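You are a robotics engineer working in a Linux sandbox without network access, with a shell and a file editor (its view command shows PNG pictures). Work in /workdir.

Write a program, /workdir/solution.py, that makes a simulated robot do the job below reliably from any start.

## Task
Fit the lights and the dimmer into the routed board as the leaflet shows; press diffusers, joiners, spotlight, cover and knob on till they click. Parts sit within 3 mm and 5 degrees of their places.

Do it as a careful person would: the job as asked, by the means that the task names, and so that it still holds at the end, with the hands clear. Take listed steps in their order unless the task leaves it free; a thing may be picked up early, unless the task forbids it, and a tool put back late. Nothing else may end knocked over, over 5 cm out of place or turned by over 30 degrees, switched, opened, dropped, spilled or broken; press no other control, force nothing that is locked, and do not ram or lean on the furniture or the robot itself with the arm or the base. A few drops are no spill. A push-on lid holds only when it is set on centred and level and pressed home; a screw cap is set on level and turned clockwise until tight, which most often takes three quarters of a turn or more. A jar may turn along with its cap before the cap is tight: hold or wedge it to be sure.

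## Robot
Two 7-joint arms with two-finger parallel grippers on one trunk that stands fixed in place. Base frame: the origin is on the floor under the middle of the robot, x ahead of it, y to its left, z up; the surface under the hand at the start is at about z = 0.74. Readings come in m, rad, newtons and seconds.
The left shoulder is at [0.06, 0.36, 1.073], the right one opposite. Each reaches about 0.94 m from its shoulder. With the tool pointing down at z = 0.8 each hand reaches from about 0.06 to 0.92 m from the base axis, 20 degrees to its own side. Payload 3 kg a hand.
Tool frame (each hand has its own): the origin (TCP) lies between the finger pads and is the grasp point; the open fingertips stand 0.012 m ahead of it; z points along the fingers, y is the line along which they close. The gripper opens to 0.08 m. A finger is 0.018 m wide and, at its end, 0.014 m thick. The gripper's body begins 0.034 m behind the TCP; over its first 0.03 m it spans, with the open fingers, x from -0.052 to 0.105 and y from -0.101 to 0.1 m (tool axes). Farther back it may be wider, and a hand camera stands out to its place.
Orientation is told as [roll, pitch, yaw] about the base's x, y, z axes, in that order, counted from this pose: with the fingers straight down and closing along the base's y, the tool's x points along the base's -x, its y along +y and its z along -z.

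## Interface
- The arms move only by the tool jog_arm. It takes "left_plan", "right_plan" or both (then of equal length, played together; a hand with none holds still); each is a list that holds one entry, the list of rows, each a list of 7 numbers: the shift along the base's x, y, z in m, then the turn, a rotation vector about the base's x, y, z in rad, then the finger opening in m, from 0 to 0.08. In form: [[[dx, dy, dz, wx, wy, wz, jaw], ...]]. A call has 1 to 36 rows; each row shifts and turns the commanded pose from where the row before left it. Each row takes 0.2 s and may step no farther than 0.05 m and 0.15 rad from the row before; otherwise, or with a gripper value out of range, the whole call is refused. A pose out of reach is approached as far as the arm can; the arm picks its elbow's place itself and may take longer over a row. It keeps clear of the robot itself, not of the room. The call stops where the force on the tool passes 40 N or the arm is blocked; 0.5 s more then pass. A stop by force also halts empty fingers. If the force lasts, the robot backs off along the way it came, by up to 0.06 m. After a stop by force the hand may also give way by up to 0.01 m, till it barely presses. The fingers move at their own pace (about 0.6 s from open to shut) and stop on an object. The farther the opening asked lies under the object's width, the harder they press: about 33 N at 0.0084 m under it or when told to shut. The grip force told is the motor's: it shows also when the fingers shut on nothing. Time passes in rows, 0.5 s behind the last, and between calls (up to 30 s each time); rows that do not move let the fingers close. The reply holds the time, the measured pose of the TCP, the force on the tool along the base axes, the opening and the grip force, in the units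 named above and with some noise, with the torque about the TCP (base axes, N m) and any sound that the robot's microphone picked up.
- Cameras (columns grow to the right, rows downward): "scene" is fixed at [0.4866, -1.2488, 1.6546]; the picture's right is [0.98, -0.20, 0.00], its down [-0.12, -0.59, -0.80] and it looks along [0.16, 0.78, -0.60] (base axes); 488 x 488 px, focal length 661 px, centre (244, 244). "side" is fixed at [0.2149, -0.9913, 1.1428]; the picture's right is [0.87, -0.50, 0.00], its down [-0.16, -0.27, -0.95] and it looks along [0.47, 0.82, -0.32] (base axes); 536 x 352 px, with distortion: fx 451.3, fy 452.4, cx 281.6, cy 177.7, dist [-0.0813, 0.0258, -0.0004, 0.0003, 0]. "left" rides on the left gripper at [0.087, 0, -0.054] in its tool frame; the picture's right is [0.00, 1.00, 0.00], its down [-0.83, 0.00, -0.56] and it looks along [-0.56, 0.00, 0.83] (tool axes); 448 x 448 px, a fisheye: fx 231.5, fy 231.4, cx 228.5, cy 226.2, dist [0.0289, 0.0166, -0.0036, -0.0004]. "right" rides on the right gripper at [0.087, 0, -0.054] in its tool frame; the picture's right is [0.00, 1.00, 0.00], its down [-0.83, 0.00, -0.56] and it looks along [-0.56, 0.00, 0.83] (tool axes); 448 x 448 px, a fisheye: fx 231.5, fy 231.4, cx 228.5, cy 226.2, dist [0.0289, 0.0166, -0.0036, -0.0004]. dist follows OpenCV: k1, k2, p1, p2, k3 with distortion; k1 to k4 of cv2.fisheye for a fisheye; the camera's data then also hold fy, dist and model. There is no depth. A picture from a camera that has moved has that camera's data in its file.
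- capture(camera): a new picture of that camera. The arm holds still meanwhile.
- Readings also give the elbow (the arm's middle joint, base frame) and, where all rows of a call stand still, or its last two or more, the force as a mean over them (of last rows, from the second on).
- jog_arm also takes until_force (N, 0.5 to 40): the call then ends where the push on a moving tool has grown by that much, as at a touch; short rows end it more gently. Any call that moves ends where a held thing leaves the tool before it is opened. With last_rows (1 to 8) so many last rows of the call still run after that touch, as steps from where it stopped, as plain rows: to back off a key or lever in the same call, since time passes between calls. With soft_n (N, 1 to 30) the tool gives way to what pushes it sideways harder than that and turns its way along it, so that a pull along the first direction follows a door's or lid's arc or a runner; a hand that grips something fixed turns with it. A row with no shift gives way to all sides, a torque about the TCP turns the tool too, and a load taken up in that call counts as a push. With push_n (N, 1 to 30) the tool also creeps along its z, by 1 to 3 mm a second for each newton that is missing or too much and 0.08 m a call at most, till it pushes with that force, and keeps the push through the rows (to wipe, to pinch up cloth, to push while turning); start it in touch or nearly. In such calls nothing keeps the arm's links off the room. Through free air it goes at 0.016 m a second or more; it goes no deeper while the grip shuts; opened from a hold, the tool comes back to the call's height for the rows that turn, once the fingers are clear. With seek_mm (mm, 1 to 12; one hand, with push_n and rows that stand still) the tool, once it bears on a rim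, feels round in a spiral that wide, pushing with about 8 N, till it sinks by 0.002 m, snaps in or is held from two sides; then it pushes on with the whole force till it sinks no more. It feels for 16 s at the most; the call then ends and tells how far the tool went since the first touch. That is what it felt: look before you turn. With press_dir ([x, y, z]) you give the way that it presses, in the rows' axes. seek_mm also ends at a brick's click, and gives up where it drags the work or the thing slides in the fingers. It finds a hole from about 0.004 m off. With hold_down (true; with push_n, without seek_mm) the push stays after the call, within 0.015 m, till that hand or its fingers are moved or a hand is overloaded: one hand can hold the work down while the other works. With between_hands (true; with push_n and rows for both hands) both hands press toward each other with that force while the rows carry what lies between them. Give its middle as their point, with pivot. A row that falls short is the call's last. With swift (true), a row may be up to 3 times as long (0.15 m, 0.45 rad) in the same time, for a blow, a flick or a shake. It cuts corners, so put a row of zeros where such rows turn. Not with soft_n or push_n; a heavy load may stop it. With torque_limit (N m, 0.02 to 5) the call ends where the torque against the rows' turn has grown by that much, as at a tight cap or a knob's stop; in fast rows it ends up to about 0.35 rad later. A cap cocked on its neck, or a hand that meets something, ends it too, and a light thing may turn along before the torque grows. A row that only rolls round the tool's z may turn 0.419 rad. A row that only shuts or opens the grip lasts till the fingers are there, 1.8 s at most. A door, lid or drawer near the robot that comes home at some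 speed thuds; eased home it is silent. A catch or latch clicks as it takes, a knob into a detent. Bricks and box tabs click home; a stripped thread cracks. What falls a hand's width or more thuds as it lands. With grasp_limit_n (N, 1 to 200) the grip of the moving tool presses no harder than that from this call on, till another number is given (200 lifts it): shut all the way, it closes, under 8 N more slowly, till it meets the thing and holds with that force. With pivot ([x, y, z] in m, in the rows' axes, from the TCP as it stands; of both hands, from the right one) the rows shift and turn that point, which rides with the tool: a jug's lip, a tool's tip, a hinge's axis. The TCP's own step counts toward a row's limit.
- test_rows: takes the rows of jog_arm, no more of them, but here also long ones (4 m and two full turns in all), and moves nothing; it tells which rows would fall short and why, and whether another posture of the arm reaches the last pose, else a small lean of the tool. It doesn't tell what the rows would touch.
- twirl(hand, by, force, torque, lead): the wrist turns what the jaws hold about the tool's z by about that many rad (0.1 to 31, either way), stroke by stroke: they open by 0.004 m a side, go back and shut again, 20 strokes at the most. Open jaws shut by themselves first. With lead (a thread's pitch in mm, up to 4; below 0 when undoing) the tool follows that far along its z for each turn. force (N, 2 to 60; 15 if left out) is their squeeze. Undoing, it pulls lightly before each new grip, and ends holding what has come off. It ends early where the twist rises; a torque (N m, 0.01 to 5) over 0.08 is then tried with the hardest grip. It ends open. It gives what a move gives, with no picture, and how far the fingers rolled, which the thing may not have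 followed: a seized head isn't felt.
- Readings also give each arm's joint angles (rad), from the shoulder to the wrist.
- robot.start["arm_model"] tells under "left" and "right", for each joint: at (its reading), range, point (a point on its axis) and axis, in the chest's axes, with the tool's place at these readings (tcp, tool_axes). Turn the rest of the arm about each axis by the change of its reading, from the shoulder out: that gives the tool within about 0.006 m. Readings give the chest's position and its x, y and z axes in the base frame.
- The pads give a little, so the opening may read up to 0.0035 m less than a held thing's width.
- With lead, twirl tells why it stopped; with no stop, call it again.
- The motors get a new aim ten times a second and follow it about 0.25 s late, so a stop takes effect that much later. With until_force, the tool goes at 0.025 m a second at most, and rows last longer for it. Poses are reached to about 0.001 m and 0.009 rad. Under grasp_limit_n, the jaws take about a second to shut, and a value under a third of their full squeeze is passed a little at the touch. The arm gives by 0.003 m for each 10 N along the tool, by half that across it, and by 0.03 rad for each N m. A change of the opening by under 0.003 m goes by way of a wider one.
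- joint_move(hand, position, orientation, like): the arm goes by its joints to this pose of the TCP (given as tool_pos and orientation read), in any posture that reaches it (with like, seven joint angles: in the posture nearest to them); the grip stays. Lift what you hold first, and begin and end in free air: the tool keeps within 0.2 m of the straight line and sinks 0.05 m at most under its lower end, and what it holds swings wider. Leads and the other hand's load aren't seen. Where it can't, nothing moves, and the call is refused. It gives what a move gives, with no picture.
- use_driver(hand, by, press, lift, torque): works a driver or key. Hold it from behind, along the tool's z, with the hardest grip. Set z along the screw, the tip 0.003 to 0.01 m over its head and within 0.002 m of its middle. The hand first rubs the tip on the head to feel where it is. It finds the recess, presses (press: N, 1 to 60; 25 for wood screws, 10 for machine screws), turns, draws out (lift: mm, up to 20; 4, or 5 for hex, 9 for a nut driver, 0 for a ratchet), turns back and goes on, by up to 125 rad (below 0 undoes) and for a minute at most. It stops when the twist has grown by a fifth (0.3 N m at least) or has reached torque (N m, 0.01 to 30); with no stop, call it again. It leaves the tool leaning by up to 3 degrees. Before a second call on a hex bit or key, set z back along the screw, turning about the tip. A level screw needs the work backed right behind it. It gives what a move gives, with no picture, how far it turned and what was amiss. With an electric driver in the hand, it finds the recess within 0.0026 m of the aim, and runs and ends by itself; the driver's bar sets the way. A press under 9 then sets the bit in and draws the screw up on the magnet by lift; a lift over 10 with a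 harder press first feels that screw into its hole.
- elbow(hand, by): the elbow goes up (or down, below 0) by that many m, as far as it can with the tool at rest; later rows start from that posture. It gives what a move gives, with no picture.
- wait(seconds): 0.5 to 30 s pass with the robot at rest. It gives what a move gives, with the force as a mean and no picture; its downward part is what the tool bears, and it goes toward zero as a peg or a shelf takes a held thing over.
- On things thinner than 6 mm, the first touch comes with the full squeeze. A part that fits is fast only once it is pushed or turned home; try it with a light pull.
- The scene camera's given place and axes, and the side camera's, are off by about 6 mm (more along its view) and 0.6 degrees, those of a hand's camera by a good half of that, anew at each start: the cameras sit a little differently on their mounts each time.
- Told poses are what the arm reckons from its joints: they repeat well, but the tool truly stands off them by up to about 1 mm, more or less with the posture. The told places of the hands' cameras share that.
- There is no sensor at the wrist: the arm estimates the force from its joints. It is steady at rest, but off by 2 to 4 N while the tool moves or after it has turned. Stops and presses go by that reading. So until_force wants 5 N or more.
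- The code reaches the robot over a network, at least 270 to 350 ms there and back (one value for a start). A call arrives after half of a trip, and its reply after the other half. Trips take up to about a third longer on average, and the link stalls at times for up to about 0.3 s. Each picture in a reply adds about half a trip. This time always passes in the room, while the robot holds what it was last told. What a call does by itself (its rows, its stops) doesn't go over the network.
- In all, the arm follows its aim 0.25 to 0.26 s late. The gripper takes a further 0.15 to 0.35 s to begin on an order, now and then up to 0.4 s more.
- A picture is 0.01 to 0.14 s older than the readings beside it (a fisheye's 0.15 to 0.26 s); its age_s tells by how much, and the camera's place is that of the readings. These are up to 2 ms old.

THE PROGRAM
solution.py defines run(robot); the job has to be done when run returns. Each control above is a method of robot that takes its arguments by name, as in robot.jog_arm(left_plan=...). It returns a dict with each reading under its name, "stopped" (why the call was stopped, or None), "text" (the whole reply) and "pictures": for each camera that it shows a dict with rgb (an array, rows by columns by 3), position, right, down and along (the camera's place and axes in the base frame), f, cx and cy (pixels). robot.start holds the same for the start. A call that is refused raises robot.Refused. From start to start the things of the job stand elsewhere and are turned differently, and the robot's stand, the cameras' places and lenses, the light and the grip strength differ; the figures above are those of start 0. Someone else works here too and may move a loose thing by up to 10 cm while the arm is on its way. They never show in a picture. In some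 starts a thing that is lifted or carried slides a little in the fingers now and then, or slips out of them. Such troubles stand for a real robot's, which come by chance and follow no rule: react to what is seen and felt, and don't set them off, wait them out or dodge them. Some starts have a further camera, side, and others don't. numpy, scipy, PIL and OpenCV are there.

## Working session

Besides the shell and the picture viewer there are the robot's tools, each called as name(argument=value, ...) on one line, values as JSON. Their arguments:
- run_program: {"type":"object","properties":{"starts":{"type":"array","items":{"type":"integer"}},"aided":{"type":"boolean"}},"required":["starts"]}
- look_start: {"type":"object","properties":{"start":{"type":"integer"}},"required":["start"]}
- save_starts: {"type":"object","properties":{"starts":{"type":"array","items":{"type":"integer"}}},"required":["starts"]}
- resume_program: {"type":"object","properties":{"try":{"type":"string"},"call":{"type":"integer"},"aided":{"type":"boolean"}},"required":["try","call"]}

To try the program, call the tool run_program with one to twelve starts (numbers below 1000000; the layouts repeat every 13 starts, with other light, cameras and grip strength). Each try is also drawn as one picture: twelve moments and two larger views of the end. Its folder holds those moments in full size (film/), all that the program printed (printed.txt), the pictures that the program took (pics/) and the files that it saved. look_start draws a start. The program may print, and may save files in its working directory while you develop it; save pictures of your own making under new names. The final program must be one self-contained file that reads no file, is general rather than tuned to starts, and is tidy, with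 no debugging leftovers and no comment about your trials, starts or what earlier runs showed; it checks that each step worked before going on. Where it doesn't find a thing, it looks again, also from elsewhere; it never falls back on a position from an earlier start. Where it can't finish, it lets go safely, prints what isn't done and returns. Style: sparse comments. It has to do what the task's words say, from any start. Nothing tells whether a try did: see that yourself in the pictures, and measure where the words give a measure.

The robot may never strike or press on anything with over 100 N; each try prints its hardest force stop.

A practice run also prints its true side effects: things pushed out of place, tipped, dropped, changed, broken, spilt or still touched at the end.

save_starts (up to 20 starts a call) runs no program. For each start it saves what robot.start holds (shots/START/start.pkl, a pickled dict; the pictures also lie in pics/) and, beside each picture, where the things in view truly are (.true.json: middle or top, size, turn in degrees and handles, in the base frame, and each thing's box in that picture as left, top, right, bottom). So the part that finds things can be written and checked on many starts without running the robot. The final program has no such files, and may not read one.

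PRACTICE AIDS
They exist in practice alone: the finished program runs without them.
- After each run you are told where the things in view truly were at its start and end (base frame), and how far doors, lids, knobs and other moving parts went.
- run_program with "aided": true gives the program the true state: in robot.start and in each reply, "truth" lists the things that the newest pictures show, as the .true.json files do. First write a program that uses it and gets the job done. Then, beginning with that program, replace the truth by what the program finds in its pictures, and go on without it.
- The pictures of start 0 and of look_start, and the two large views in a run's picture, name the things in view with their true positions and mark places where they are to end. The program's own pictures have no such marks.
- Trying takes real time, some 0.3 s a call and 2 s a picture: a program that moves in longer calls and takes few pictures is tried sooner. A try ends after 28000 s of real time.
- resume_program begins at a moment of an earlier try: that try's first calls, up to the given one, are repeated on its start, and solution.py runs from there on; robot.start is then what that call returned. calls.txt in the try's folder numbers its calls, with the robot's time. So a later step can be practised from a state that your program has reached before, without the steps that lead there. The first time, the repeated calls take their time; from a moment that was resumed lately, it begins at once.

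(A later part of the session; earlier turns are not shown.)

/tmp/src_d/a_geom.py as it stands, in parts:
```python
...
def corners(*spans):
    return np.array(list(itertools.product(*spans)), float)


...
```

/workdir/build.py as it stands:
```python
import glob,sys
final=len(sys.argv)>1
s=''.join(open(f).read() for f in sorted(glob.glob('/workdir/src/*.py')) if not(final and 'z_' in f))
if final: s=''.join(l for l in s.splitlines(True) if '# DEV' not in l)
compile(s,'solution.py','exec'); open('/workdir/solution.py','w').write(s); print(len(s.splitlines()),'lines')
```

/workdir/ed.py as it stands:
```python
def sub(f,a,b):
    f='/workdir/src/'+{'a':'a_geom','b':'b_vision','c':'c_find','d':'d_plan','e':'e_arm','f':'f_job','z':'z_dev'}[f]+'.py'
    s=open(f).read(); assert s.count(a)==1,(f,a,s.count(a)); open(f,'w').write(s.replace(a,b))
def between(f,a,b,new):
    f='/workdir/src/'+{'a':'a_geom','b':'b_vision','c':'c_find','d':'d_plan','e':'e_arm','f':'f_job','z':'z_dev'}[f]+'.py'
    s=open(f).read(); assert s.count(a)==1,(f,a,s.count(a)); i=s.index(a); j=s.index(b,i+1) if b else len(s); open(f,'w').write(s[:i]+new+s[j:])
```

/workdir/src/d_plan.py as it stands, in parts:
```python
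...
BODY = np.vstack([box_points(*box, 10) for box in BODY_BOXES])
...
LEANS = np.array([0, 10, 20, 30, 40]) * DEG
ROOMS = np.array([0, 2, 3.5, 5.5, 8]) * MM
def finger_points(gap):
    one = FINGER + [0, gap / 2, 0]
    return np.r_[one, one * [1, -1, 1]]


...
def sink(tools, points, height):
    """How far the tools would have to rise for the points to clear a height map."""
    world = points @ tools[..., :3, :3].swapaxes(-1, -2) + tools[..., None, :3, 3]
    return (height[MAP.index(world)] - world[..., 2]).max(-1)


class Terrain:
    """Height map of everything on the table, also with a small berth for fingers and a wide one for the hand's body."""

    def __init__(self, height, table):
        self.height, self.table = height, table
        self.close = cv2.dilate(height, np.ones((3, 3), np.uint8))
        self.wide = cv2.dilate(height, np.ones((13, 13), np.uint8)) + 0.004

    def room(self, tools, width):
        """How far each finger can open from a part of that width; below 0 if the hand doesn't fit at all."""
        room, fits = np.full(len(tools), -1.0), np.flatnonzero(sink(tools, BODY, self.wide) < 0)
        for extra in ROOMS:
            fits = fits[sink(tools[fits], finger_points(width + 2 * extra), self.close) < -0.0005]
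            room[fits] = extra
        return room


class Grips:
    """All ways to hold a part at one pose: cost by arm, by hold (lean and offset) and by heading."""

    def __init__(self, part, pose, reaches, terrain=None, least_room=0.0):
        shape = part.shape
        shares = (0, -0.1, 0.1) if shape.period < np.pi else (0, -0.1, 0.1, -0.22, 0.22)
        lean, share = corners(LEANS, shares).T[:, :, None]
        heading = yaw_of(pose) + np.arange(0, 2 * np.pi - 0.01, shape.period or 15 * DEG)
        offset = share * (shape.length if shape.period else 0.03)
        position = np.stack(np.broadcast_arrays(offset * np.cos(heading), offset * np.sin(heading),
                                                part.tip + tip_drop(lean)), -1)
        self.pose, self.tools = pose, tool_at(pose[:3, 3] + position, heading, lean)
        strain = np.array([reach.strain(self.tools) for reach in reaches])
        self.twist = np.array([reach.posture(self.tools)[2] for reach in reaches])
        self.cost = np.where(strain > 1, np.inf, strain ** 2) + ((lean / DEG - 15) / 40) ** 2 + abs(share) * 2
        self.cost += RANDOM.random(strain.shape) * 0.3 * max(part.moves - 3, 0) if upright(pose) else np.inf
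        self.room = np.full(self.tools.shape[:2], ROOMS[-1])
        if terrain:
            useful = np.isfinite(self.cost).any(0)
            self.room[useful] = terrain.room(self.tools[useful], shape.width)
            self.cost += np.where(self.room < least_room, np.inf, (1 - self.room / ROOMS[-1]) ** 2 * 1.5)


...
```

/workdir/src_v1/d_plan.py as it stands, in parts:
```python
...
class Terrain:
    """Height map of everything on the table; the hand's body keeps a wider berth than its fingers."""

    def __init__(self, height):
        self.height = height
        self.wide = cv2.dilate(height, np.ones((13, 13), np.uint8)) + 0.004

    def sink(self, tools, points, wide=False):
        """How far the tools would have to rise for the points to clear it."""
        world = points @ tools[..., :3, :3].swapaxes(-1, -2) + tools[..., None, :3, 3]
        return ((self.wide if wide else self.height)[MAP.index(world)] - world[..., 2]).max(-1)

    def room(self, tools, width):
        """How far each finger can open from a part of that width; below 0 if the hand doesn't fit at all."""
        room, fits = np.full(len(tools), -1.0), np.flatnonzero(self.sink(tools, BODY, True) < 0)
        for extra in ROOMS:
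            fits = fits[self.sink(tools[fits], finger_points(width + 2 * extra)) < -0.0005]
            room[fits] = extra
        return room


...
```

```bash
cd /workdir && python - <<'E'
from ed import *
sub('d','''    """Height map of everything on the table, also with a small berth for fingers and a wide one for the hand's body."""''','''    """Height map of everything on the table; the hand's body keeps a wider berth than its fingers."""''')
sub('d','''        self.close = cv2.dilate(height, np.ones((3, 3), np.uint8))
''','''        self.close = cv2.dilate(height, np.ones((3, 3), np.uint8))
''')
between('d','''    def room(self, tools, width):''','''class Grips:''','''    def room(self, tools, width):
        """How far each finger can open from a part of that width; below 0 if the hand doesn't fit at all."""
        room, fits = np.full(len(tools), -1.0), np.flatnonzero(sink(tools, BODY, self.wide) < 0)
        for extra in ROOMS:
            fits = fits[sink(tools[fits], finger_points(width + 2 * extra), self.height) < -0.0005]
            room[fits] = extra
        grazing = np.any([sink(tools, finger_points(width + extra), self.close) > 0 for extra in (0, 0.004)], 0)
        return np.where(grazing, np.minimum(room, ROOMS[1]), room)


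''')
sub('d','''        shares = (0, -0.1, 0.1) if shape.period < np.pi else (0, -0.1, 0.1, -0.22, 0.22)
        lean, share = corners(LEANS, shares).T[:, :, None]
''','''        lean, share = corners(LEANS, (0, -0.11, 0.11, -0.22, 0.22)).T[:, :, None]
''')
sub('d','''offset = share * (shape.length if shape.period else 0.03)''','''offset = share * (shape.length if shape.slim else 0.021)''')
E
python build.py && python t7.py 1 13 14 15 16 17 18 19 20 21 22 23 24 25 2>&1 | grep -v "fit.*\(bar\|diffuser\|spot\|dimmer\).* c[23]" | cut -c1-130
```

```text
2194 lines
== layout 0 board [ 0.78 -0.09] 84 pull 0.100 ['short diffuser'] 1.9s
   set down short diffuser R c4.5 l20 (0.61 0.05 h-173)>(0.63 -0.30 h 174) st 0.00 0.00
   pull  R c0.0 l10 (0.69 -0.08 h -96)>(0.59 -0.08 h -96) st 0.00 0.00
   fit joiner R c2.9 l20 (0.69 -0.52 h-171)>(0.60 -0.21 h-141) st 0.00 0.00 0.2s
   fit joiner R c3.0 l20 (0.82 -0.41 h  77)>(0.62 0.04 h 129) st 0.00 0.00 0.1s
   fit joiner R c2.0 l20 (0.87 -0.31 h -13)>(0.76 0.03 h   9) st 0.02 0.00 0.0s
== layout 1 board [ 0.75 -0.04] -88 pull 0.100 ['dimmer module'] 2.2s
   set down dimmer module R c4.3 l20 (0.58 -0.22 h -84)>(0.70 -0.33 h-118) st 0.00 0.00
   pull  R c0.0 l10 (0.67 -0.04 h -88)>(0.57 -0.04 h -88) st 0.00 0.00
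   fit joiner R c3.2 l10 (0.77 -0.28 h  12)>(0.72 0.09 h  47) st 0.09 0.49 0.2s
   fit joiner R c2.9 l10 (0.62 -0.32 h -60)>(0.73 -0.16 h -43) st 0.00 0.00 0.1s
   fit joiner R c2.1 l10 (0.77 -0.47 h 161)>(0.58 -0.16 h-163) st 0.00 0.00 0.1s
   drag dimmer cover R c6.0 l40 (0.94 -0.28 h   5)>(0.87 -0.27 h   5) st 1.03 0.59 1.0s
== layout 2 board [ 0.74 -0.05] 1 pull 0.070 [] 1.1s
   pull  R c0.0 l10 (0.59 -0.04 h -89)>(0.52 -0.04 h -89) st 0.00 0.00
   fit medium light bar L c4.9 l30 (0.80 0.28 h   0)>(0.79 -0.03 h -89) st 0.48 0.99 0.0s
   fit joiner R c2.9 l10 (0.66 -0.20 h 113)>(0.54 0.02 h 136) st 0.00 0.00 0.3s
   set down joiner R c6.3 l20 (0.83 -0.45 h -40)>(0.70 0.12 h   1) st 0.00 0.00 0.4s
   fit joiner L c3.6 l20 (0.70 0.12 h  46)>(0.80 0.03 h  46) st 0.00 0.85 0.2s
   fit joiner R c4.4 l40 (0.94 -0.36 h  -7)>(0.80 -0.11 h  91) st 0.83 0.07 0.0s
== layout 3 board [0.79 0.01] -87 pull 0.130 ['long diffuser', 'joiner'] 2.2s
   set down joiner R c4.4 l20 (0.59 -0.14 h 143)>(0.60 -0.26 h 123) st 0.00 0.00
   set down long diffuser R c5.2 l10 (0.63 0.09 h -95)>(0.67 -0.44 h-117) st 0.02 0.00
   pull  L c0.0 l10 (0.71 0.00 h  93)>(0.58 0.00 h  93) st 0.10 0.00
   fit joiner L c3.3 l20 (0.61 -0.26 h -42)>(0.72 0.14 h  48) st 0.39 0.00 0.2s
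   fit joiner R c2.9 l20 (0.66 -0.23 h -45)>(0.74 -0.11 h -42) st 0.00 0.00 0.1s
   fit joiner R c2.0 l20 (0.64 -0.39 h 126)>(0.59 -0.12 h 153) st 0.00 0.00 0.1s
   drag dimmer cover R c5.7 l40 (0.93 -0.34 h -14)>(0.85 -0.34 h -14) st 0.61 0.60 1.6s
== layout 4 board [ 0.74 -0.08] -179 pull 0.070 [] 1.1s
   pull  R c0.0 l10 (0.59 -0.09 h -89)>(0.52 -0.09 h -89) st 0.00 0.00
   set down short light bar L c4.7 l10 (0.82 0.29 h  22)>(0.63 0.09 h -29) st 0.00 0.00 0.3s
   drag short diffuser L c11.7 l40 (0.94 0.29 h  10)>(0.80 0.38 h  10) st 0.92 0.91 1.3s
   set down short diffuser L c4.6 l10 (0.80 0.38 h 125)>(0.65 0.10 h 121) st 0.13 0.00 0.4s
   fit joiner R c2.9 l10 (0.63 -0.24 h -46)>(0.80 -0.15 h -44) st 0.00 0.00 0.2s
   fit joiner R c2.9 l10 (0.74 -0.33 h-151)>(0.54 -0.16 h-134) st 0.00 0.00 0.1s
   fit joiner R c2.1 l20 (0.78 -0.47 h-107)>(0.54 -0.02 h -74) st 0.00 0.00 0.1s
== layout 5 board [ 0.78 -0.04] -90 pull 0.130 ['joiner', 'joiner'] 2.3s
   set down joiner R c4.2 l20 (0.63 -0.19 h -91)>(0.66 -0.27 h-105) st 0.00 0.00
   set down joiner R c4.3 l20 (0.60 -0.08 h 134)>(0.61 -0.31 h 105) st 0.00 0.00
   pull  R c0.0 l10 (0.69 -0.04 h -90)>(0.56 -0.04 h -90) st 0.00 0.00
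   drag medium diffuser L c6.7 l40 (0.91 0.22 h  21)>(0.82 0.34 h  21) st 0.60 0.63 2.1s
   fit joiner R c3.1 l10 (0.68 -0.45 h  -4)>(0.72 0.09 h  45) st 0.00 0.40 0.2s
   fit joiner R c2.9 l10 (0.61 -0.32 h -60)>(0.72 -0.17 h -45) st 0.00 0.00 0.1s
   fit joiner R c2.0 l20 (0.66 -0.27 h-165)>(0.58 -0.16 h-150) st 0.00 0.00 0.1s
== layout 6 board [ 0.76 -0.05] -90 pull 0.130 ['dimmer module'] 2.2s
   set down dimmer module R c4.4 l20 (0.60 0.04 h-167)>(0.63 -0.29 h 150) st 0.00 0.00
   pull  R c0.0 l10 (0.68 -0.05 h -90)>(0.55 -0.05 h -90) st 0.00 0.00
   set down short diffuser L c4.6 l30 (0.86 0.17 h  16)>(0.84 0.11 h  -0) st 0.06 0.00 1.6s
   drag long light bar L c8.1 l40 (0.94 0.25 h  -7)>(0.85 0.36 h  -7) st 0.98 0.66 0.7s
   fit joiner R c3.1 l10 (0.73 -0.29 h   5)>(0.70 0.08 h  45) st 0.00 0.40 0.3s
   fit joiner R c2.9 l20 (0.74 -0.52 h -79)>(0.70 -0.18 h -45) st 0.00 0.00 0.3s
   drag joiner R c7.8 l40 (0.92 -0.42 h  -9)>(0.83 -0.39 h  -9) st 0.43 0.76 0.3s
   fit joiner R c2.1 l10 (0.85 -0.36 h  -7)>(0.56 -0.18 h  15) st 0.08 0.24 0.1s
== layout 7 board [ 0.78 -0.04] -88 pull 0.130 ['long diffuser', 'joiner'] 2.2s
   set down joiner R c4.2 l20 (0.62 -0.15 h 143)>(0.66 -0.26 h 137) st 0.00 0.00
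   set down long diffuser R c4.9 l20 (0.62 0.01 h -90)>(0.60 -0.49 h -88) st 0.00 0.00
   pull  R c0.0 l10 (0.70 -0.04 h -88)>(0.57 -0.04 h -88) st 0.00 0.00
   fit joiner R c3.2 l10 (0.66 -0.44 h   0)>(0.72 0.09 h  47) st 0.21 0.52 0.2s
   fit joiner R c2.9 l10 (0.62 -0.32 h -53)>(0.73 -0.16 h -43) st 0.00 0.00 0.1s
   fit joiner R c2.0 l20 (0.66 -0.26 h-163)>(0.58 -0.16 h-148) st 0.00 0.00 0.1s
== layout 8 board [ 0.76 -0.05] 86 pull 0.085 [] 2.1s
   pull  R c0.0 l10 (0.66 -0.05 h -94)>(0.58 -0.05 h -94) st 0.00 0.00
   drag medium light bar L c7.1 l40 (0.93 0.30 h  11)>(0.82 0.38 h  11) st 0.78 0.81 0.9s
   fit joiner R c2.9 l10 (0.67 -0.42 h-163)>(0.59 -0.18 h-139) st 0.00 0.00 0.8s
   fit joiner R c2.9 l10 (0.74 -0.42 h  90)>(0.61 0.08 h 131) st 0.00 0.00 0.7s
   drag joiner R c6.5 l40 (0.92 -0.42 h  -7)>(0.88 -0.36 h  -7) st 0.54 0.53 0.7s
   fit joiner R c2.1 l20 (0.87 -0.40 h -14)>(0.75 0.07 h  26) st 0.00 0.00 0.0s
== layout 9 board [0.77 0.05] -88 pull 0.040 ['dimmer module'] 2.2s
   set down dimmer module R c4.5 l20 (0.61 -0.06 h -66)>(0.70 -0.19 h-118) st 0.00 0.00
   pull  L c0.0 l10 (0.69 0.05 h  92)>(0.65 0.05 h  92) st 0.00 0.00
   fit joiner L c2.9 l20 (0.60 0.01 h  17)>(0.80 0.18 h  47) st 0.00 0.00 0.4s
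   fit joiner R c3.3 l20 (0.71 -0.36 h -56)>(0.81 -0.07 h -43) st 0.00 0.63 0.1s
   fit joiner R c2.0 l20 (0.80 -0.23 h -30)>(0.67 -0.08 h -13) st 0.00 0.00 0.1s
== layout 10 board [0.76 0.06] -89 pull 0.115 ['long light bar', 'joiner', 'dimmer cover'] 2.2s
   set down joiner R c4.3 l20 (0.60 -0.02 h 130)>(0.74 -0.16 h 121) st 0.00 0.00
   set down dimmer cover R c4.3 l20 (0.60 -0.12 h -88)>(0.74 -0.25 h-119) st 0.00 0.00
   set down long light bar R c6.2 l0 (0.59 0.19 h-104)>(0.61 -0.41 h-119) st 0.24 0.00
   pull  L c0.0 l10 (0.68 0.06 h  91)>(0.56 0.06 h  91) st 0.00 0.00
   drag medium light bar L c5.9 l40 (0.88 0.41 h  48)>(0.83 0.35 h  48) st 0.03 0.00 2.0s
   fit joiner L c3.5 l30 (0.60 -0.28 h -41)>(0.71 0.19 h  46) st 0.29 0.00 0.2s
   fit joiner R c2.9 l10 (0.74 -0.17 h -59)>(0.72 -0.06 h -44) st 0.00 0.00 0.1s
   fit joiner R c2.1 l10 (0.83 -0.20 h   4)>(0.58 -0.06 h  16) st 0.12 0.02 0.1s
== layout 11 board [ 0.78 -0.03] -91 pull 0.130 ['dimmer module'] 2.2s
   set down dimmer module R c4.3 l20 (0.62 -0.11 h-178)>(0.62 -0.27 h 149) st 0.00 0.00
   pull  R c0.0 l10 (0.69 -0.03 h -91)>(0.56 -0.03 h -91) st 0.00 0.00
   fit joiner R c3.1 l10 (0.72 -0.27 h  10)>(0.72 0.09 h  44) st 0.00 0.39 0.2s
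   fit joiner R c2.9 l10 (0.61 -0.44 h -66)>(0.72 -0.16 h -46) st 0.00 0.00 0.1s
   fit joiner R c2.6 l20 (0.89 -0.34 h  -3)>(0.57 -0.16 h -16) st 0.49 0.43 0.0s
== layout 12 board [0.79 0.07] -94 pull 0.115 ['short light bar'] 2.2s
   set down short light bar L c4.6 l10 (0.63 0.27 h 101)>(0.77 0.45 h 146) st 0.00 0.00
   pull  L c0.0 l10 (0.71 0.07 h  86)>(0.60 0.07 h  86) st 0.00 0.00
   set down joiner R c5.3 l20 (0.75 -0.19 h 116)>(0.69 -0.15 h 116) st 0.00 0.00 0.6s
   fit joiner L c3.1 l20 (0.69 -0.15 h -19)>(0.76 0.19 h  41) st 0.20 0.00 0.4s
   fit joiner R c2.9 l10 (0.62 -0.43 h -79)>(0.74 -0.06 h -49) st 0.00 0.00 0.1s
   fit joiner R c2.0 l10 (0.76 -0.35 h 157)>(0.60 -0.05 h-169) st 0.00 0.00 0.1s
```

```bash
cd /workdir && ls && ls src exps && wc -l src/*.py && cat src/z_exp.py
```

```text
ba.pkl
ba.py
build.py
crops.py
dev.py
ed.py
exp.py
exps
fing.py
hand.py
he.py
lay.py
lib.py
lib0.py
montage.py
pics
runs
shots
show.py
solution.py
src
src_v1
start0
sv.py
sv2.py
sv3.py
t1.py
t10.py
t11.py
t12.py
t13.py
t14.py
t15.py
t16.py
t17.py
t2.py
t3.py
t4.py
t5.py
t6.py
t7.py
t8.py
t9.py
v
exps:
drops.py
flips.py

src:
a_geom.py
b_vision.py
c_find.py
d_plan.py
e_arm.py
f_job.py
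z_dev.py
z_exp.py
   243 src/a_geom.py
   206 src/b_vision.py
   343 src/c_find.py
   583 src/d_plan.py
   108 src/e_arm.py
   602 src/f_job.py
    74 src/z_dev.py
    35 src/z_exp.py
  2194 total


def topple(job):
    job.survey([]); job.find_lost(); sc = job.scene; rng = np.random.default_rng(int(sc.board[0, 3] * 1e5 + job.robot.start["pictures"]["left"]["rgb"].sum()))
    LOG["cases"] = []
    for k in (2, 5, 1, 4, 0, 3, 2, 5, 1, 4, 0, 3, 2, 5, 1, 4):
        part = sc.parts[k]
        if part.pose is None: continue
        moves = sorted(free_grips(part, sc.reaches, sc.terrain([part]), sc.terrain()), key=lambda m: m.cost + 9 * (m.width > .03))
        if not moves: P("no grip", part.name); continue
        move = moves[0]; log_move(job, move); arm = job.arms[move.arm]; part.doubts = 5
        try:
            hold = job.pick(arm, move)
            if hold is not None:
                terrain = sc.terrain([part]); spots = sorted(sc.spots(part.shape, part.last, terrain), key=lambda s: s[0] + 1.2 * rng.random() + 9 * (s[1][0, 3] < .66))
                for _, spot in spots:
                    tool = tool_at(spot[:3, 3], yaw_of(spot) + rng.integers(2) * np.pi, 10 * DEG)
                    tool[:3, :3] = turn(flat(0, 0, 0, yaw_of(spot))[:3, 0] * rng.choice([-1, 1]) * rng.uniform(42, 60) * DEG) @ tool[:3, :3]
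                    tool[2, 3] += max(sink(tool, apply(hold, part.shape.skin), terrain.wide) + .012, sink(tool, BODY, terrain.wide) + .01, sink(tool, finger_points(.08), terrain.wide) + .005)
                    if arm.reach.strain(tool) < .7: break
                job.travel(arm, tool, None, part, hold)
                part.last = apply(arm.tool @ hold, part.shape.middle)
                arm.follow([arm.aim, arm.aim, arm.aim, arm.raised(.05)], min(.08, arm.held + .04), speed=.08)
        except Slipped as e:
            P("slipped"); part.last = e.args[0].tool[:3, 3]
        if part.pose is not None: continue
        job.look_at(np.r_[part.last[:2], TABLE])
        ts = [t for t in LOG["truth"] if t["name"] == part.name]
        if not ts: P("gone", part.name); part.last = None; continue
        t = ts[0]; place = flat(*(np.array(t["centre"]) + rng.normal(size=3) * [.002, .002, 0]), (t["yaw"] + rng.normal() * 1.5) * DEG)
        arm = job.vantage(place[:3, 3], .15, UP, job.arms)[0]
        views = [job.look_at(apply(place, [0.4 * part.shape.length * x, 0, 0]), 0.15, place[:3, :3] @ [x, y, z], [arm]) for x, y in ((0, 1), (1, 0), (0, -1), (-1, 0)) for z in (1.4, 0.75)]
        found, fit = job.identify(part, place, views)
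        part.pose = fit.pose
EXPERIMENT = topple
```

```bash
cd /workdir && cat src/a_geom.py src/b_vision.py
```

```text
"""Assembles the light panel: light bars, diffusers, joiners, spotlight, dimmer module, cover and knob."""
import contextlib
import copy
import itertools
from dataclasses import dataclass

import cv2
import numpy as np
from numpy.linalg import inv, norm
from scipy.ndimage import maximum_filter1d
from scipy.optimize import least_squares
from scipy.signal import argrelmin
from scipy.spatial.transform import Rotation

MM = 0.001
DEG = np.pi / 180
TABLE = 0.740
UP = np.array([0.0, 0.0, 1.0])
RANDOM = np.random.default_rng(0)


# ---------------------------------------------------------------- frames

def frame(position=(0, 0, 0), rotation=np.eye(3)):
    pose = np.eye(4)
    pose[:3, :3], pose[:3, 3] = rotation, position
    return pose


def turn(vector):
    return Rotation.from_rotvec(vector).as_matrix()


def rotvec(rotation):
    return Rotation.from_matrix(rotation).as_rotvec()


def flat(x, y, z, yaw=0.0):
    c, s = np.cos(yaw), np.sin(yaw)
    return np.array([[c, -s, 0, x], [s, c, 0, y], [0, 0, 1, z], [0, 0, 0, 1]])


def shifted(pose, by):
    return frame(pose[:3, 3] + by, pose[:3, :3])


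def backed(tool, by):
    return shifted(tool, -by * tool[:3, 2])


def levelled(pose, z):
    return flat(*pose[:2, 3], z, yaw_of(pose))


def apply(pose, points):
    return np.asarray(points, float) @ pose[:3, :3].T + pose[:3, 3]


def yaw_of(pose):
    return np.arctan2(pose[1, 0], pose[0, 0])


def tilt_of(pose):
    return np.arccos(np.clip(pose[2, 2], -1, 1))


def wrap(angle, period=2 * np.pi):
    return (angle + period / 2) % period - period / 2


def unit(vector):
    return vector / (norm(vector, axis=-1, keepdims=True) + 1e-12)


def swing(start, end):
    """The shortest turn from one direction to another, as a rotation vector."""
    axis = np.cross(start, end)
    return unit(axis) * np.arctan2(norm(axis), np.dot(start, end))


def corners(*spans):
    return np.array(list(itertools.product(*spans)), float)


def grown(points, margin):
    """The points of a body, widened on the level."""
    angles = np.arange(8) * np.pi / 4
    return (points[:, None] + margin * np.c_[np.cos(angles), np.sin(angles), 0 * angles]).reshape(-1, 3)


def distance(first, second):
    """Gap between the footprints of two convex bodies; below 0 where they overlap."""
    angles = np.arange(180) * 2 * DEG
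    directions = np.array([np.cos(angles), np.sin(angles)])
    return ((first[:, :2] @ directions).min(0) - (second[:, :2] @ directions).max(0)).max()


# ---------------------------------------------------------------- shapes (given in mm)

ANY, DARK, WARM, GOLD = (0, 0, 0), (-0.58, -0.58, -0.58), (0.8, 0.55, 0), (0.6, 0.2, -0.8)


def edge_rows(points, tangents, normals, tint, weight):
    """Edge samples: point, tangent, outward normal, colour of the inside against the outside, weight."""
    rows = np.empty((len(points), 13))
    rows[:, :3], rows[:, 3:6], rows[:, 6:9] = np.multiply(points, MM), tangents, normals
    rows[:, 9:12], rows[:, 12] = tint, weight
    return rows


def loop(size, z, tint=ANY, at=(0, 0), weight=1.0):
    """A level circle (size is its diameter) or rectangle (size is a pair)."""
    if np.isscalar(size):
        angles = np.linspace(0, 2 * np.pi, int(np.clip(size, 8, 44)), endpoint=False)
        normals = np.c_[np.cos(angles), np.sin(angles), 0 * angles]
        points = normals * size / 2
    else:
        points, normals = [], []
        for axis, sign in itertools.product((0, 1), (-1, 1)):
            half = max(size[1 - axis] / 2 - 2, 0)
            for along in np.linspace(-half, half, int(np.clip(half * 0.8, 1, 12 + half / 5))):
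                normals.append(np.eye(3)[axis] * sign)
                points.append(normals[-1] * size[axis] / 2 + np.eye(3)[1 - axis] * along)
    return edge_rows(np.add(points, [*at, z]), np.cross(UP, normals), normals, tint, weight)


@dataclass
class Prism:
    size: object
    bottom: float
    top: float

    def __post_init__(self):
        self.round = np.isscalar(self.size)
        if self.round:
            angles = np.arange(16) * np.pi / 8
            sides, reach = np.c_[np.cos(angles), np.sin(angles), 0 * angles], [self.size * 0.48] * 16
            outline = sides[:, :2] * self.size * 0.505
        else:
            sides, reach = np.r_[np.eye(3)[:2], -np.eye(3)[:2]], np.tile(self.size, 2) / 2
            outline = corners((-0.5, 0.5), (-0.5, 0.5)) * self.size
        self.planes = np.r_[sides, [UP, -UP]], (np.r_[reach, self.top, -self.bottom] - 0.5) * MM
        self.hull = np.array([[*p, z] for p in outline for z in (self.bottom, self.top)]) * MM

    def uprights(self, eye):
        """The vertical edges, or a cylinder's outline as seen from the eye."""
        if self.round:
            half = np.arccos(min(1, self.size / 2 * MM / (norm(eye[:2]) + 1e-9)))
            angles = np.arctan2(eye[1], eye[0]) + np.array([-half, half])
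            feet = np.c_[np.cos(angles), np.sin(angles)] * self.size / 2
        else:
            feet = corners((-0.5, 0.5), (-0.5, 0.5)) * self.size
        points = np.reshape([[*p, z] for p in feet for z in np.arange(self.bottom + 1.8, self.top - 1, 3)], (-1, 3))
        return edge_rows(points, UP, unit(points * [1, 1, 0]), ANY, 0.7)

    def hides(self, points, eye):
        normals, offsets = self.planes
        room, slope = offsets - points @ normals.T, (eye - points) @ normals.T
        crossing = room / np.where(abs(slope) < 1e-9, 1e-9, slope)
        enter = np.where(slope < 0, crossing, 0).max(1)
        return enter.clip(0) < np.where(slope >= 0, crossing, 1).min(1)


class Shape:
    """Origin in the middle of the underside; the first solid is the one that is gripped."""

    def __init__(self, solids, loops, sunk=(), rounded=()):
        """sunk: edges deep in a groove. rounded: edges that only show as part of the outline."""
        self.loops, self.sunk, self.rounded = (np.vstack([np.zeros((0, 13)), *rows]) for rows in (loops, sunk, rounded))
        self.solids, self.body = solids, solids[0]
        self.round = self.body.round
        self.length, self.width = np.broadcast_to(self.body.size, 2) * MM
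        self.height = self.body.top * MM
        self.middle = UP * self.height / 2
        self.hull = np.vstack([s.hull for s in solids])
        self.skin = np.vstack([loop(s.size, z)[:, :3] for s in solids for z in (s.bottom, s.top)])
        self.period = 0 if self.round else np.pi / 2 if self.length == self.width else np.pi
        self.slim = self.period == np.pi
        self.tipping = np.arctan2(self.hull[self.hull[:, 2] == 0, 1].max(), self.height / 2)

    def resting(self, rotation):
        """The pose with that turn in which the part touches level ground, its middle over the origin."""
        return frame(-np.r_[(rotation @ self.middle)[:2], (self.hull @ rotation[2]).min()], rotation)

    def rests(self):
        """The poses in which the part can lie on level ground."""
        poses = [self.resting(turn([roll * DEG, 0, 0])) for roll in range(-1, 182)]
        heights = np.array([apply(pose, self.middle)[2] for pose in poses])
        return [poses[k] for k in argrelmin(heights)[0]]

    def in_sight(self, rows, eye):
        return rows[~np.any([solid.hides(rows[:, :3], eye) for solid in self.solids], axis=0)]

    def edges(self, eye):
        outline = self.in_sight(self.rounded, 2 * self.rounded[:, :3] - eye)
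        ray = unit(eye - self.loops[:, :3])
        grazing = ((self.loops[:, 2] - self.middle[2]) * ray[:, 2] < 0) & ((ray * self.loops[:, 6:9]).sum(1) < 0.25)
        rows = np.vstack([self.loops[~grazing], outline] + [s.uprights(eye) for s in self.solids])
        ray = eye - self.sunk[:, :3]
        return np.r_[self.in_sight(rows[norm(np.cross(unit(eye - rows[:, :3]), rows[:, 3:6]), axis=1) > 0.3], eye),
                     self.sunk[ray[:, 2] > np.maximum(abs(ray[:, 1]), abs(ray[:, 0]) * 0.55)]]


def led_places(length):
    count = int((length - 8) / 12.5)
    return (np.arange(count) - (count - 1) / 2) * 12.5


def light_bar(length):
    leds = [loop((4, 3.2), 12, GOLD, (x, 0)) for x in led_places(length)]
    return Shape([Prism((length, 18), 0, 16)],
                 [loop((length, 18), 16), loop((length - 5.4, 12.6), 16, DARK, weight=0.4),
                  loop((length, 18), 0, weight=0.3)], leds)


def diffuser(length):
    def facing(axis, rows):
        return rows[rows[:, 6 + axis] != 0]

    tongue = (length - 7, 10.6)
    return Shape([Prism((length, 18), 5.5, 14.5), Prism((length, 15), 13, 16.6), Prism(tongue, 0, 6)],
                 [facing(1, loop((length, 18), 14.7)), facing(0, loop((length, 14), 16.3)), loop((length, 18), 5.5),
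                  loop(tongue, 0, weight=0.6), loop(tongue, 5.5, weight=0.6)],
                 rounded=[facing(1, loop((length, 16.4), 16))])


JOINER = Shape([Prism(30, 0, 22)], [loop(30, 21), loop(30, 1), loop(11.5, 22.2, GOLD, weight=2)])
SPOTLIGHT = Shape([Prism(54, 10, 22), Prism(48, 0, 10.5)],
                  [loop(52.5, 21.8), loop(53.6, 10, weight=0.4), loop(47.5, 0.3, weight=0.3)])
MODULE = Shape([Prism((44, 44), 0, 20), Prism(6, 20, 38)],
               [loop((43.4, 43.4), 19.7), loop((43.8, 43.8), 0.8), loop(6, 38, weight=0.5)]
               + [loop(5.6, 20.3, GOLD, at) for at in corners((-15, 15), (-15, 15))])
COVER = Shape([Prism((53, 53), 0, 15)],
              [loop((53, 53), 15), loop((53, 53), 0.3), loop(13.4, 15), loop((45.6, 45.6), 0, DARK)])
KNOB = Shape([Prism(28, 0, 18)], [loop(26.2, 18), loop(28, 0.8), loop(8.4, 0, DARK, weight=3)])
LENGTHS = {"long": 210, "medium": 102, "short": 66}
CHANNELS = {"long": (0, 70, 0), "medium": (125, 0, 90), "short": (-125, 18, 90)}
JOINER_PLACES = [(-125, 70, 0), (125, 70, 0), (125, -70, 0)]
SPOT_PLACE, DIMMER_PLACE = (0, -30, 0), (-125, -56, 0)
POCKETS = [((211.6, 19.6), CHANNELS["long"]), ((19.6, 103.6), CHANNELS["medium"]), ((19.6, 67.6), CHANNELS["short"]),
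           (49.6, SPOT_PLACE), ((45.6, 45.6), DIMMER_PLACE)] + [(31.6, at) for at in JOINER_PLACES]
BOARD = Shape([Prism((340, 220), 0, 24)],
              [loop((340, 220), 24, WARM)] + [loop(size, 24, DARK, at[:2]) for size, at in POCKETS])


# ---------------------------------------------------------------- pictures

def finger_boxes(gap):
    """Corner points of the pads and finger links in the tool frame."""
    half = gap / 2 / MM
    pad = corners((-9, 9), (half, half + 13.5), (-7, 12))
    link = np.r_[corners((-9, 9), (half + 5, half + 13.5), (-7,)), corners((-11, 11), (half + 6, half + 26), (-34, -22))]
    return [box * [MM, side * MM, MM] for side in (-1, 1) for box in (pad, link)]


def camera_frame(picture):
    axes = np.array([picture["right"], picture["down"], picture["along"]], float).T
    return frame(picture["position"], turn(rotvec(axes)))


class Mount:
    """Where a hand camera sits on its tool: as told, and as calibrated."""

    def __init__(self, told):
        self.told, self.true, self.slack = told, told, 14


class View:
    def __init__(self, picture, mount, tool, gap):
        self.rgb = np.asarray(picture["rgb"], np.float32)[:, :, :3]
        self.light = (self.rgb / 255) ** 2.2
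        self.focal = np.array([picture["f"], picture.get("fy", picture["f"])])
        self.centre = np.array([picture["cx"], picture["cy"]]) - 0.5
        self.dist = np.asarray(picture["dist"], float)
        self.mount, self.tool, self.gap = mount, tool, gap
        self.masks = {}

    @property
    def camera(self):
        return self.tool @ self.mount.true

    def project(self, points):
        camera = self.camera
        q = (points - camera[:3, 3]) @ camera[:3, :3]
        radius = np.hypot(q[..., 0], q[..., 1]) + 1e-12
        angle = np.arctan2(radius, q[..., 2])
        square, k = np.minimum(angle, 1.4) ** 2, self.dist
        bent = angle * (1 + square * (k[0] + square * (k[1] + square * (k[2] + square * k[3]))))
        return q[..., :2] * (bent / radius)[..., None] * self.focal + self.centre

    def sample(self, image, pixels):
        pixels = pixels.astype(np.float32)
        return cv2.remap(image, pixels[..., 0], pixels[..., 1], cv2.INTER_LINEAR)

    def blot(self, mask, points, margin):
        """Blanks the picture of a convex body. Straight edges bend in a fisheye, so long bodies go by slices."""
        first, second = np.triu_indices(len(points), 1) if len(points) <= 24 else ([0], [0])
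        share = np.linspace(0, 1, 13)[:, None, None]
        dense = np.r_[points, (points[first] * share + points[second] * (1 - share)).reshape(-1, 3)]
        along = dense[:, np.ptp(dense, axis=0).argmax()]
        cuts = np.linspace(along.min(), along.max(), 2 + int(np.ptp(along) / 0.06))
        pixels = self.project(dense).clip(-2000, 2000).round().astype(np.int32)
        for low, high in zip(cuts, cuts[1:]):
            outline = cv2.convexHull(pixels[(along > low - 0.012) & (along < high + 0.012)])
            cv2.fillConvexPoly(mask, outline, 0)
            cv2.polylines(mask, [outline], True, 0, 2 * margin + 1)

    @property
    def open(self):
        """Mask of the pixels that the hand itself doesn't cover."""
        slack = self.mount.slack
        if slack not in self.masks:
            mask = self.masks[slack] = np.zeros(self.rgb.shape[:2], np.uint8)
            cv2.circle(mask, tuple(self.centre.astype(int).tolist()), int(self.focal[0] * 1.13), 1, -1)
            mask[:3], mask[:, :3], mask[:, -3:] = 0, 0, 0
            lip = self.project(apply(self.tool, corners((0.017,), np.linspace(-0.11, 0.11, 15), (-0.032,))))
            below = np.r_[lip, [[2000, lip[-1, 1]], [2000, 2000], [-2000, 2000], [-2000, lip[0, 1]]]]
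            cv2.fillPoly(mask, [(below - [0, slack]).astype(np.int32)], 0)
            for box in finger_boxes(self.gap):
                self.blot(mask, apply(self.tool, box), slack)
        return self.masks[slack]

    def without(self, bodies):
        """The same view with these bodies blanked."""
        view = copy.copy(self)
        view.masks = {self.mount.slack: self.open.copy()}
        for points in bodies:
            self.blot(view.open, points, 3)
        return view


# ---------------------------------------------------------------- fitting a shape to its edges

STEP = 0.5


@dataclass
class Fit:
    """support: share of the edges in sight that the pictures bear out; ends: the same for a slim part's worse end."""
    pose: np.ndarray
    support: float = 0.0
    seen: float = 0.0
    evidence: float = 0.0
    ends: float = 1.0


def edge_profiles(view, shape, pose, axes, reach):
    """For each edge sample in sight: the contrast along its normal, its Jacobian and the sample itself."""
    rows = shape.edges(apply(inv(pose), view.camera[:3, 3]))
    points = apply(pose, rows[:, :3])
    pixels = view.project(points)
    keep = view.sample(view.open, pixels[None])[0] > 0
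    total = rows[:, 12].sum()
    rows, points, pixels = rows[keep], points[keep], pixels[keep]
    offsets = np.arange(-reach - 1, reach + 1.01, STEP)
    if not len(rows):
        return np.zeros((0, len(offsets) - 4)), np.zeros((0, 6)), rows, total
    slopes = np.stack([view.project(points + 1e-5 * axis) - pixels for axis in axes[:3, :3].T], 1) / 1e-5
    to_axes = pose[:3, :3].T @ axes[:3, :3]
    tangent = unit(np.einsum("ni,nij->nj", rows[:, 3:6] @ to_axes, slopes))
    normal = tangent[:, ::-1] * [-1, 1]
    normal *= np.where(np.einsum("ni,nij,nj->n", rows[:, 6:9] @ to_axes, slopes, normal) < 0, -1, 1)[:, None]
    line = pixels[:, None] + offsets[:, None] * normal[:, None]
    colour = sum(view.sample(view.light, line + side * tangent[:, None]) for side in (-1, 0, 1)) / 3
    colour *= 116 / (colour.mean((1, 2), keepdims=True) + 0.004) ** 0.55
    fall = (colour[:, :-4] + colour[:, 1:-3] - colour[:, 3:-1] - colour[:, 4:]) / 3
    tint = rows[:, None, 9:12]
    contrast = np.where(tint.any(2), (fall * tint).sum(2).clip(0), norm(fall, axis=2))
    contrast *= view.sample(view.open, line[:, 2:-2]) > 0
    push = np.einsum("nij,nj->ni", slopes, normal)
    return contrast, np.c_[push, np.cross(apply(inv(axes), points), push)], rows, total


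def best_offset(contrast, jacobian, weight, state, spread):
    """Random search for the small motion that puts most samples on strong edges."""
    strength = cv2.GaussianBlur(np.pad(contrast / (contrast + 18), ((0, 0), (1, 1))), (5, 1), 1.2)
    middle, rows = strength.shape[1] // 2, np.arange(len(weight))
    trials = np.r_[np.zeros((1, 6)), RANDOM.normal(size=(1200, 6)) * spread]
    for shrink in (0.35, 0.12, 0.05, 0):
        columns = (trials @ jacobian.T / STEP + middle).round().astype(int).clip(0, 2 * middle)
        score = strength[rows, columns] @ weight / weight.sum() - 0.002 * (((state + trials) / spread) ** 2).sum(1)
        best = trials[np.argsort(-score)[:16]]
        along_axes = best[0] + np.vstack([np.diag(spread) * size for size in np.linspace(-2, 2, 30)])
        trials = np.r_[best, along_axes, np.repeat(best, 25, 0) + RANDOM.normal(size=(400, 6)) * spread * shrink]
    return best[0]


def nearest_peaks(contrast, within):
    offsets = (np.arange(contrast.shape[1]) - contrast.shape[1] // 2) * STEP
    peaks = np.zeros_like(contrast)
    inner = contrast[:, 1:-1]
    peaks[:, 1:-1] = inner * ((inner >= contrast[:, :-2]) & (inner > contrast[:, 2:]))
    column = (peaks * np.exp(-0.5 * (offsets / within) ** 2)).argmax(1).clip(1, len(offsets) - 2)
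    rows = np.arange(len(column))
    before, top, after = (contrast[rows, column + k] for k in (-1, 0, 1))
    fine = ((before - after) / np.minimum(before - 2 * top + after, -1e-6) / 2).clip(-1, 1)
    return offsets[column] + fine * STEP, peaks[rows, column]


def fit_shape(shape, pose, views, spread, axes=None, search=(12, 6)):
    """Moves the pose until the shape's edges lie on the pictures'. spread: prior per axis, in mm and degrees."""
    spread = np.multiply(spread, [MM] * 3 + [DEG] * 3)
    axes = frame(apply(pose, shape.middle), (pose if axes is None else axes)[:3, :3])
    local, state = inv(axes) @ pose, np.zeros(6)
    for stage, reach in enumerate([*search, 3, 3, 3]):
        moved = axes @ frame(state[:3], turn(state[3:]))
        parts = [edge_profiles(view, shape, moved @ local, moved, reach) for view in views]
        contrast, jacobian, rows = (np.concatenate([p[k] for p in parts]) for k in range(3))
        weight = rows[:, 12]
        if len(weight) < 10:
            return Fit(pose)
        if stage < len(search):
            state = state + best_offset(contrast, jacobian, weight, state, spread)
            continue
        offset, peak = nearest_peaks(contrast, 1.5)
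        trust, change = weight * peak ** 2 / (peak ** 2 + 6 ** 2), np.zeros(6)
        for width in (1.2, 0.8, 0.5, 0.5):
            robust = trust / (1 + ((offset - jacobian @ change) / width) ** 2)
            information = (jacobian.T * robust) @ jacobian + np.diag(spread ** -2.0)
            change = np.linalg.solve(information, jacobian.T @ (robust * offset) - state / spread ** 2)
        state = state + change
    agree = trust * np.exp(-0.5 * ((offset - jacobian @ change) / 0.8) ** 2)
    ends = [side * rows[:, 0] > shape.length / 2 - MM for side in (-1, 1) if shape.slim]
    return Fit(axes @ frame(state[:3], turn(state[3:])) @ local, agree.sum() / weight.sum(),
               max(p[2][:, 12].sum() / p[3] for p in parts), (agree - 0.35 * weight).sum(),
               min((agree[end].sum() / weight[end].sum() for end in ends if weight[end].sum() > 3), default=1.0))


def calibrate(mount, views, board):
    """Finds the camera's true place on the tool, and the board, from views of the board."""
    marks = corners((-0.12, 0.12), (-0.07, 0.07), (BOARD.height,))
    for spread, search in (((7, 7, 5, 0.6, 0.6, 1.5), (20, 8)), ((1.5, 1.5, 1.5, 0.5, 0.5, 0.5), (4,))):
        fits = [(v, fit_shape(BOARD, board, [v], spread, search=search)) for v in views]
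        sights = [(v.tool, apply(inv(v.camera) @ f.pose, marks)) for v, f in fits if f.support > 0.5 and f.seen > 0.3]
        if len(sights) < 3:
            return None

        def unpack(x):
            return (mount.told @ frame(x[:3] * MM, turn(x[3:6] * DEG)),
                    flat(board[0, 3] + x[6] * MM, board[1, 3] + x[7] * MM, TABLE + x[8] * MM, yaw_of(board) + x[9] * DEG))

        def residuals(x):
            camera, pose = unpack(x)
            misses = [(apply(tool @ camera, seen) - apply(pose, marks)).ravel() / (0.6 * MM) for tool, seen in sights]
            return np.concatenate(misses + [x[:3] / 5, x[3:6] / 0.5, [x[8] / 0.3]])

        mount.true, board = unpack(least_squares(residuals, np.zeros(10), loss="soft_l1").x)
        mount.slack = 3
    return board
```

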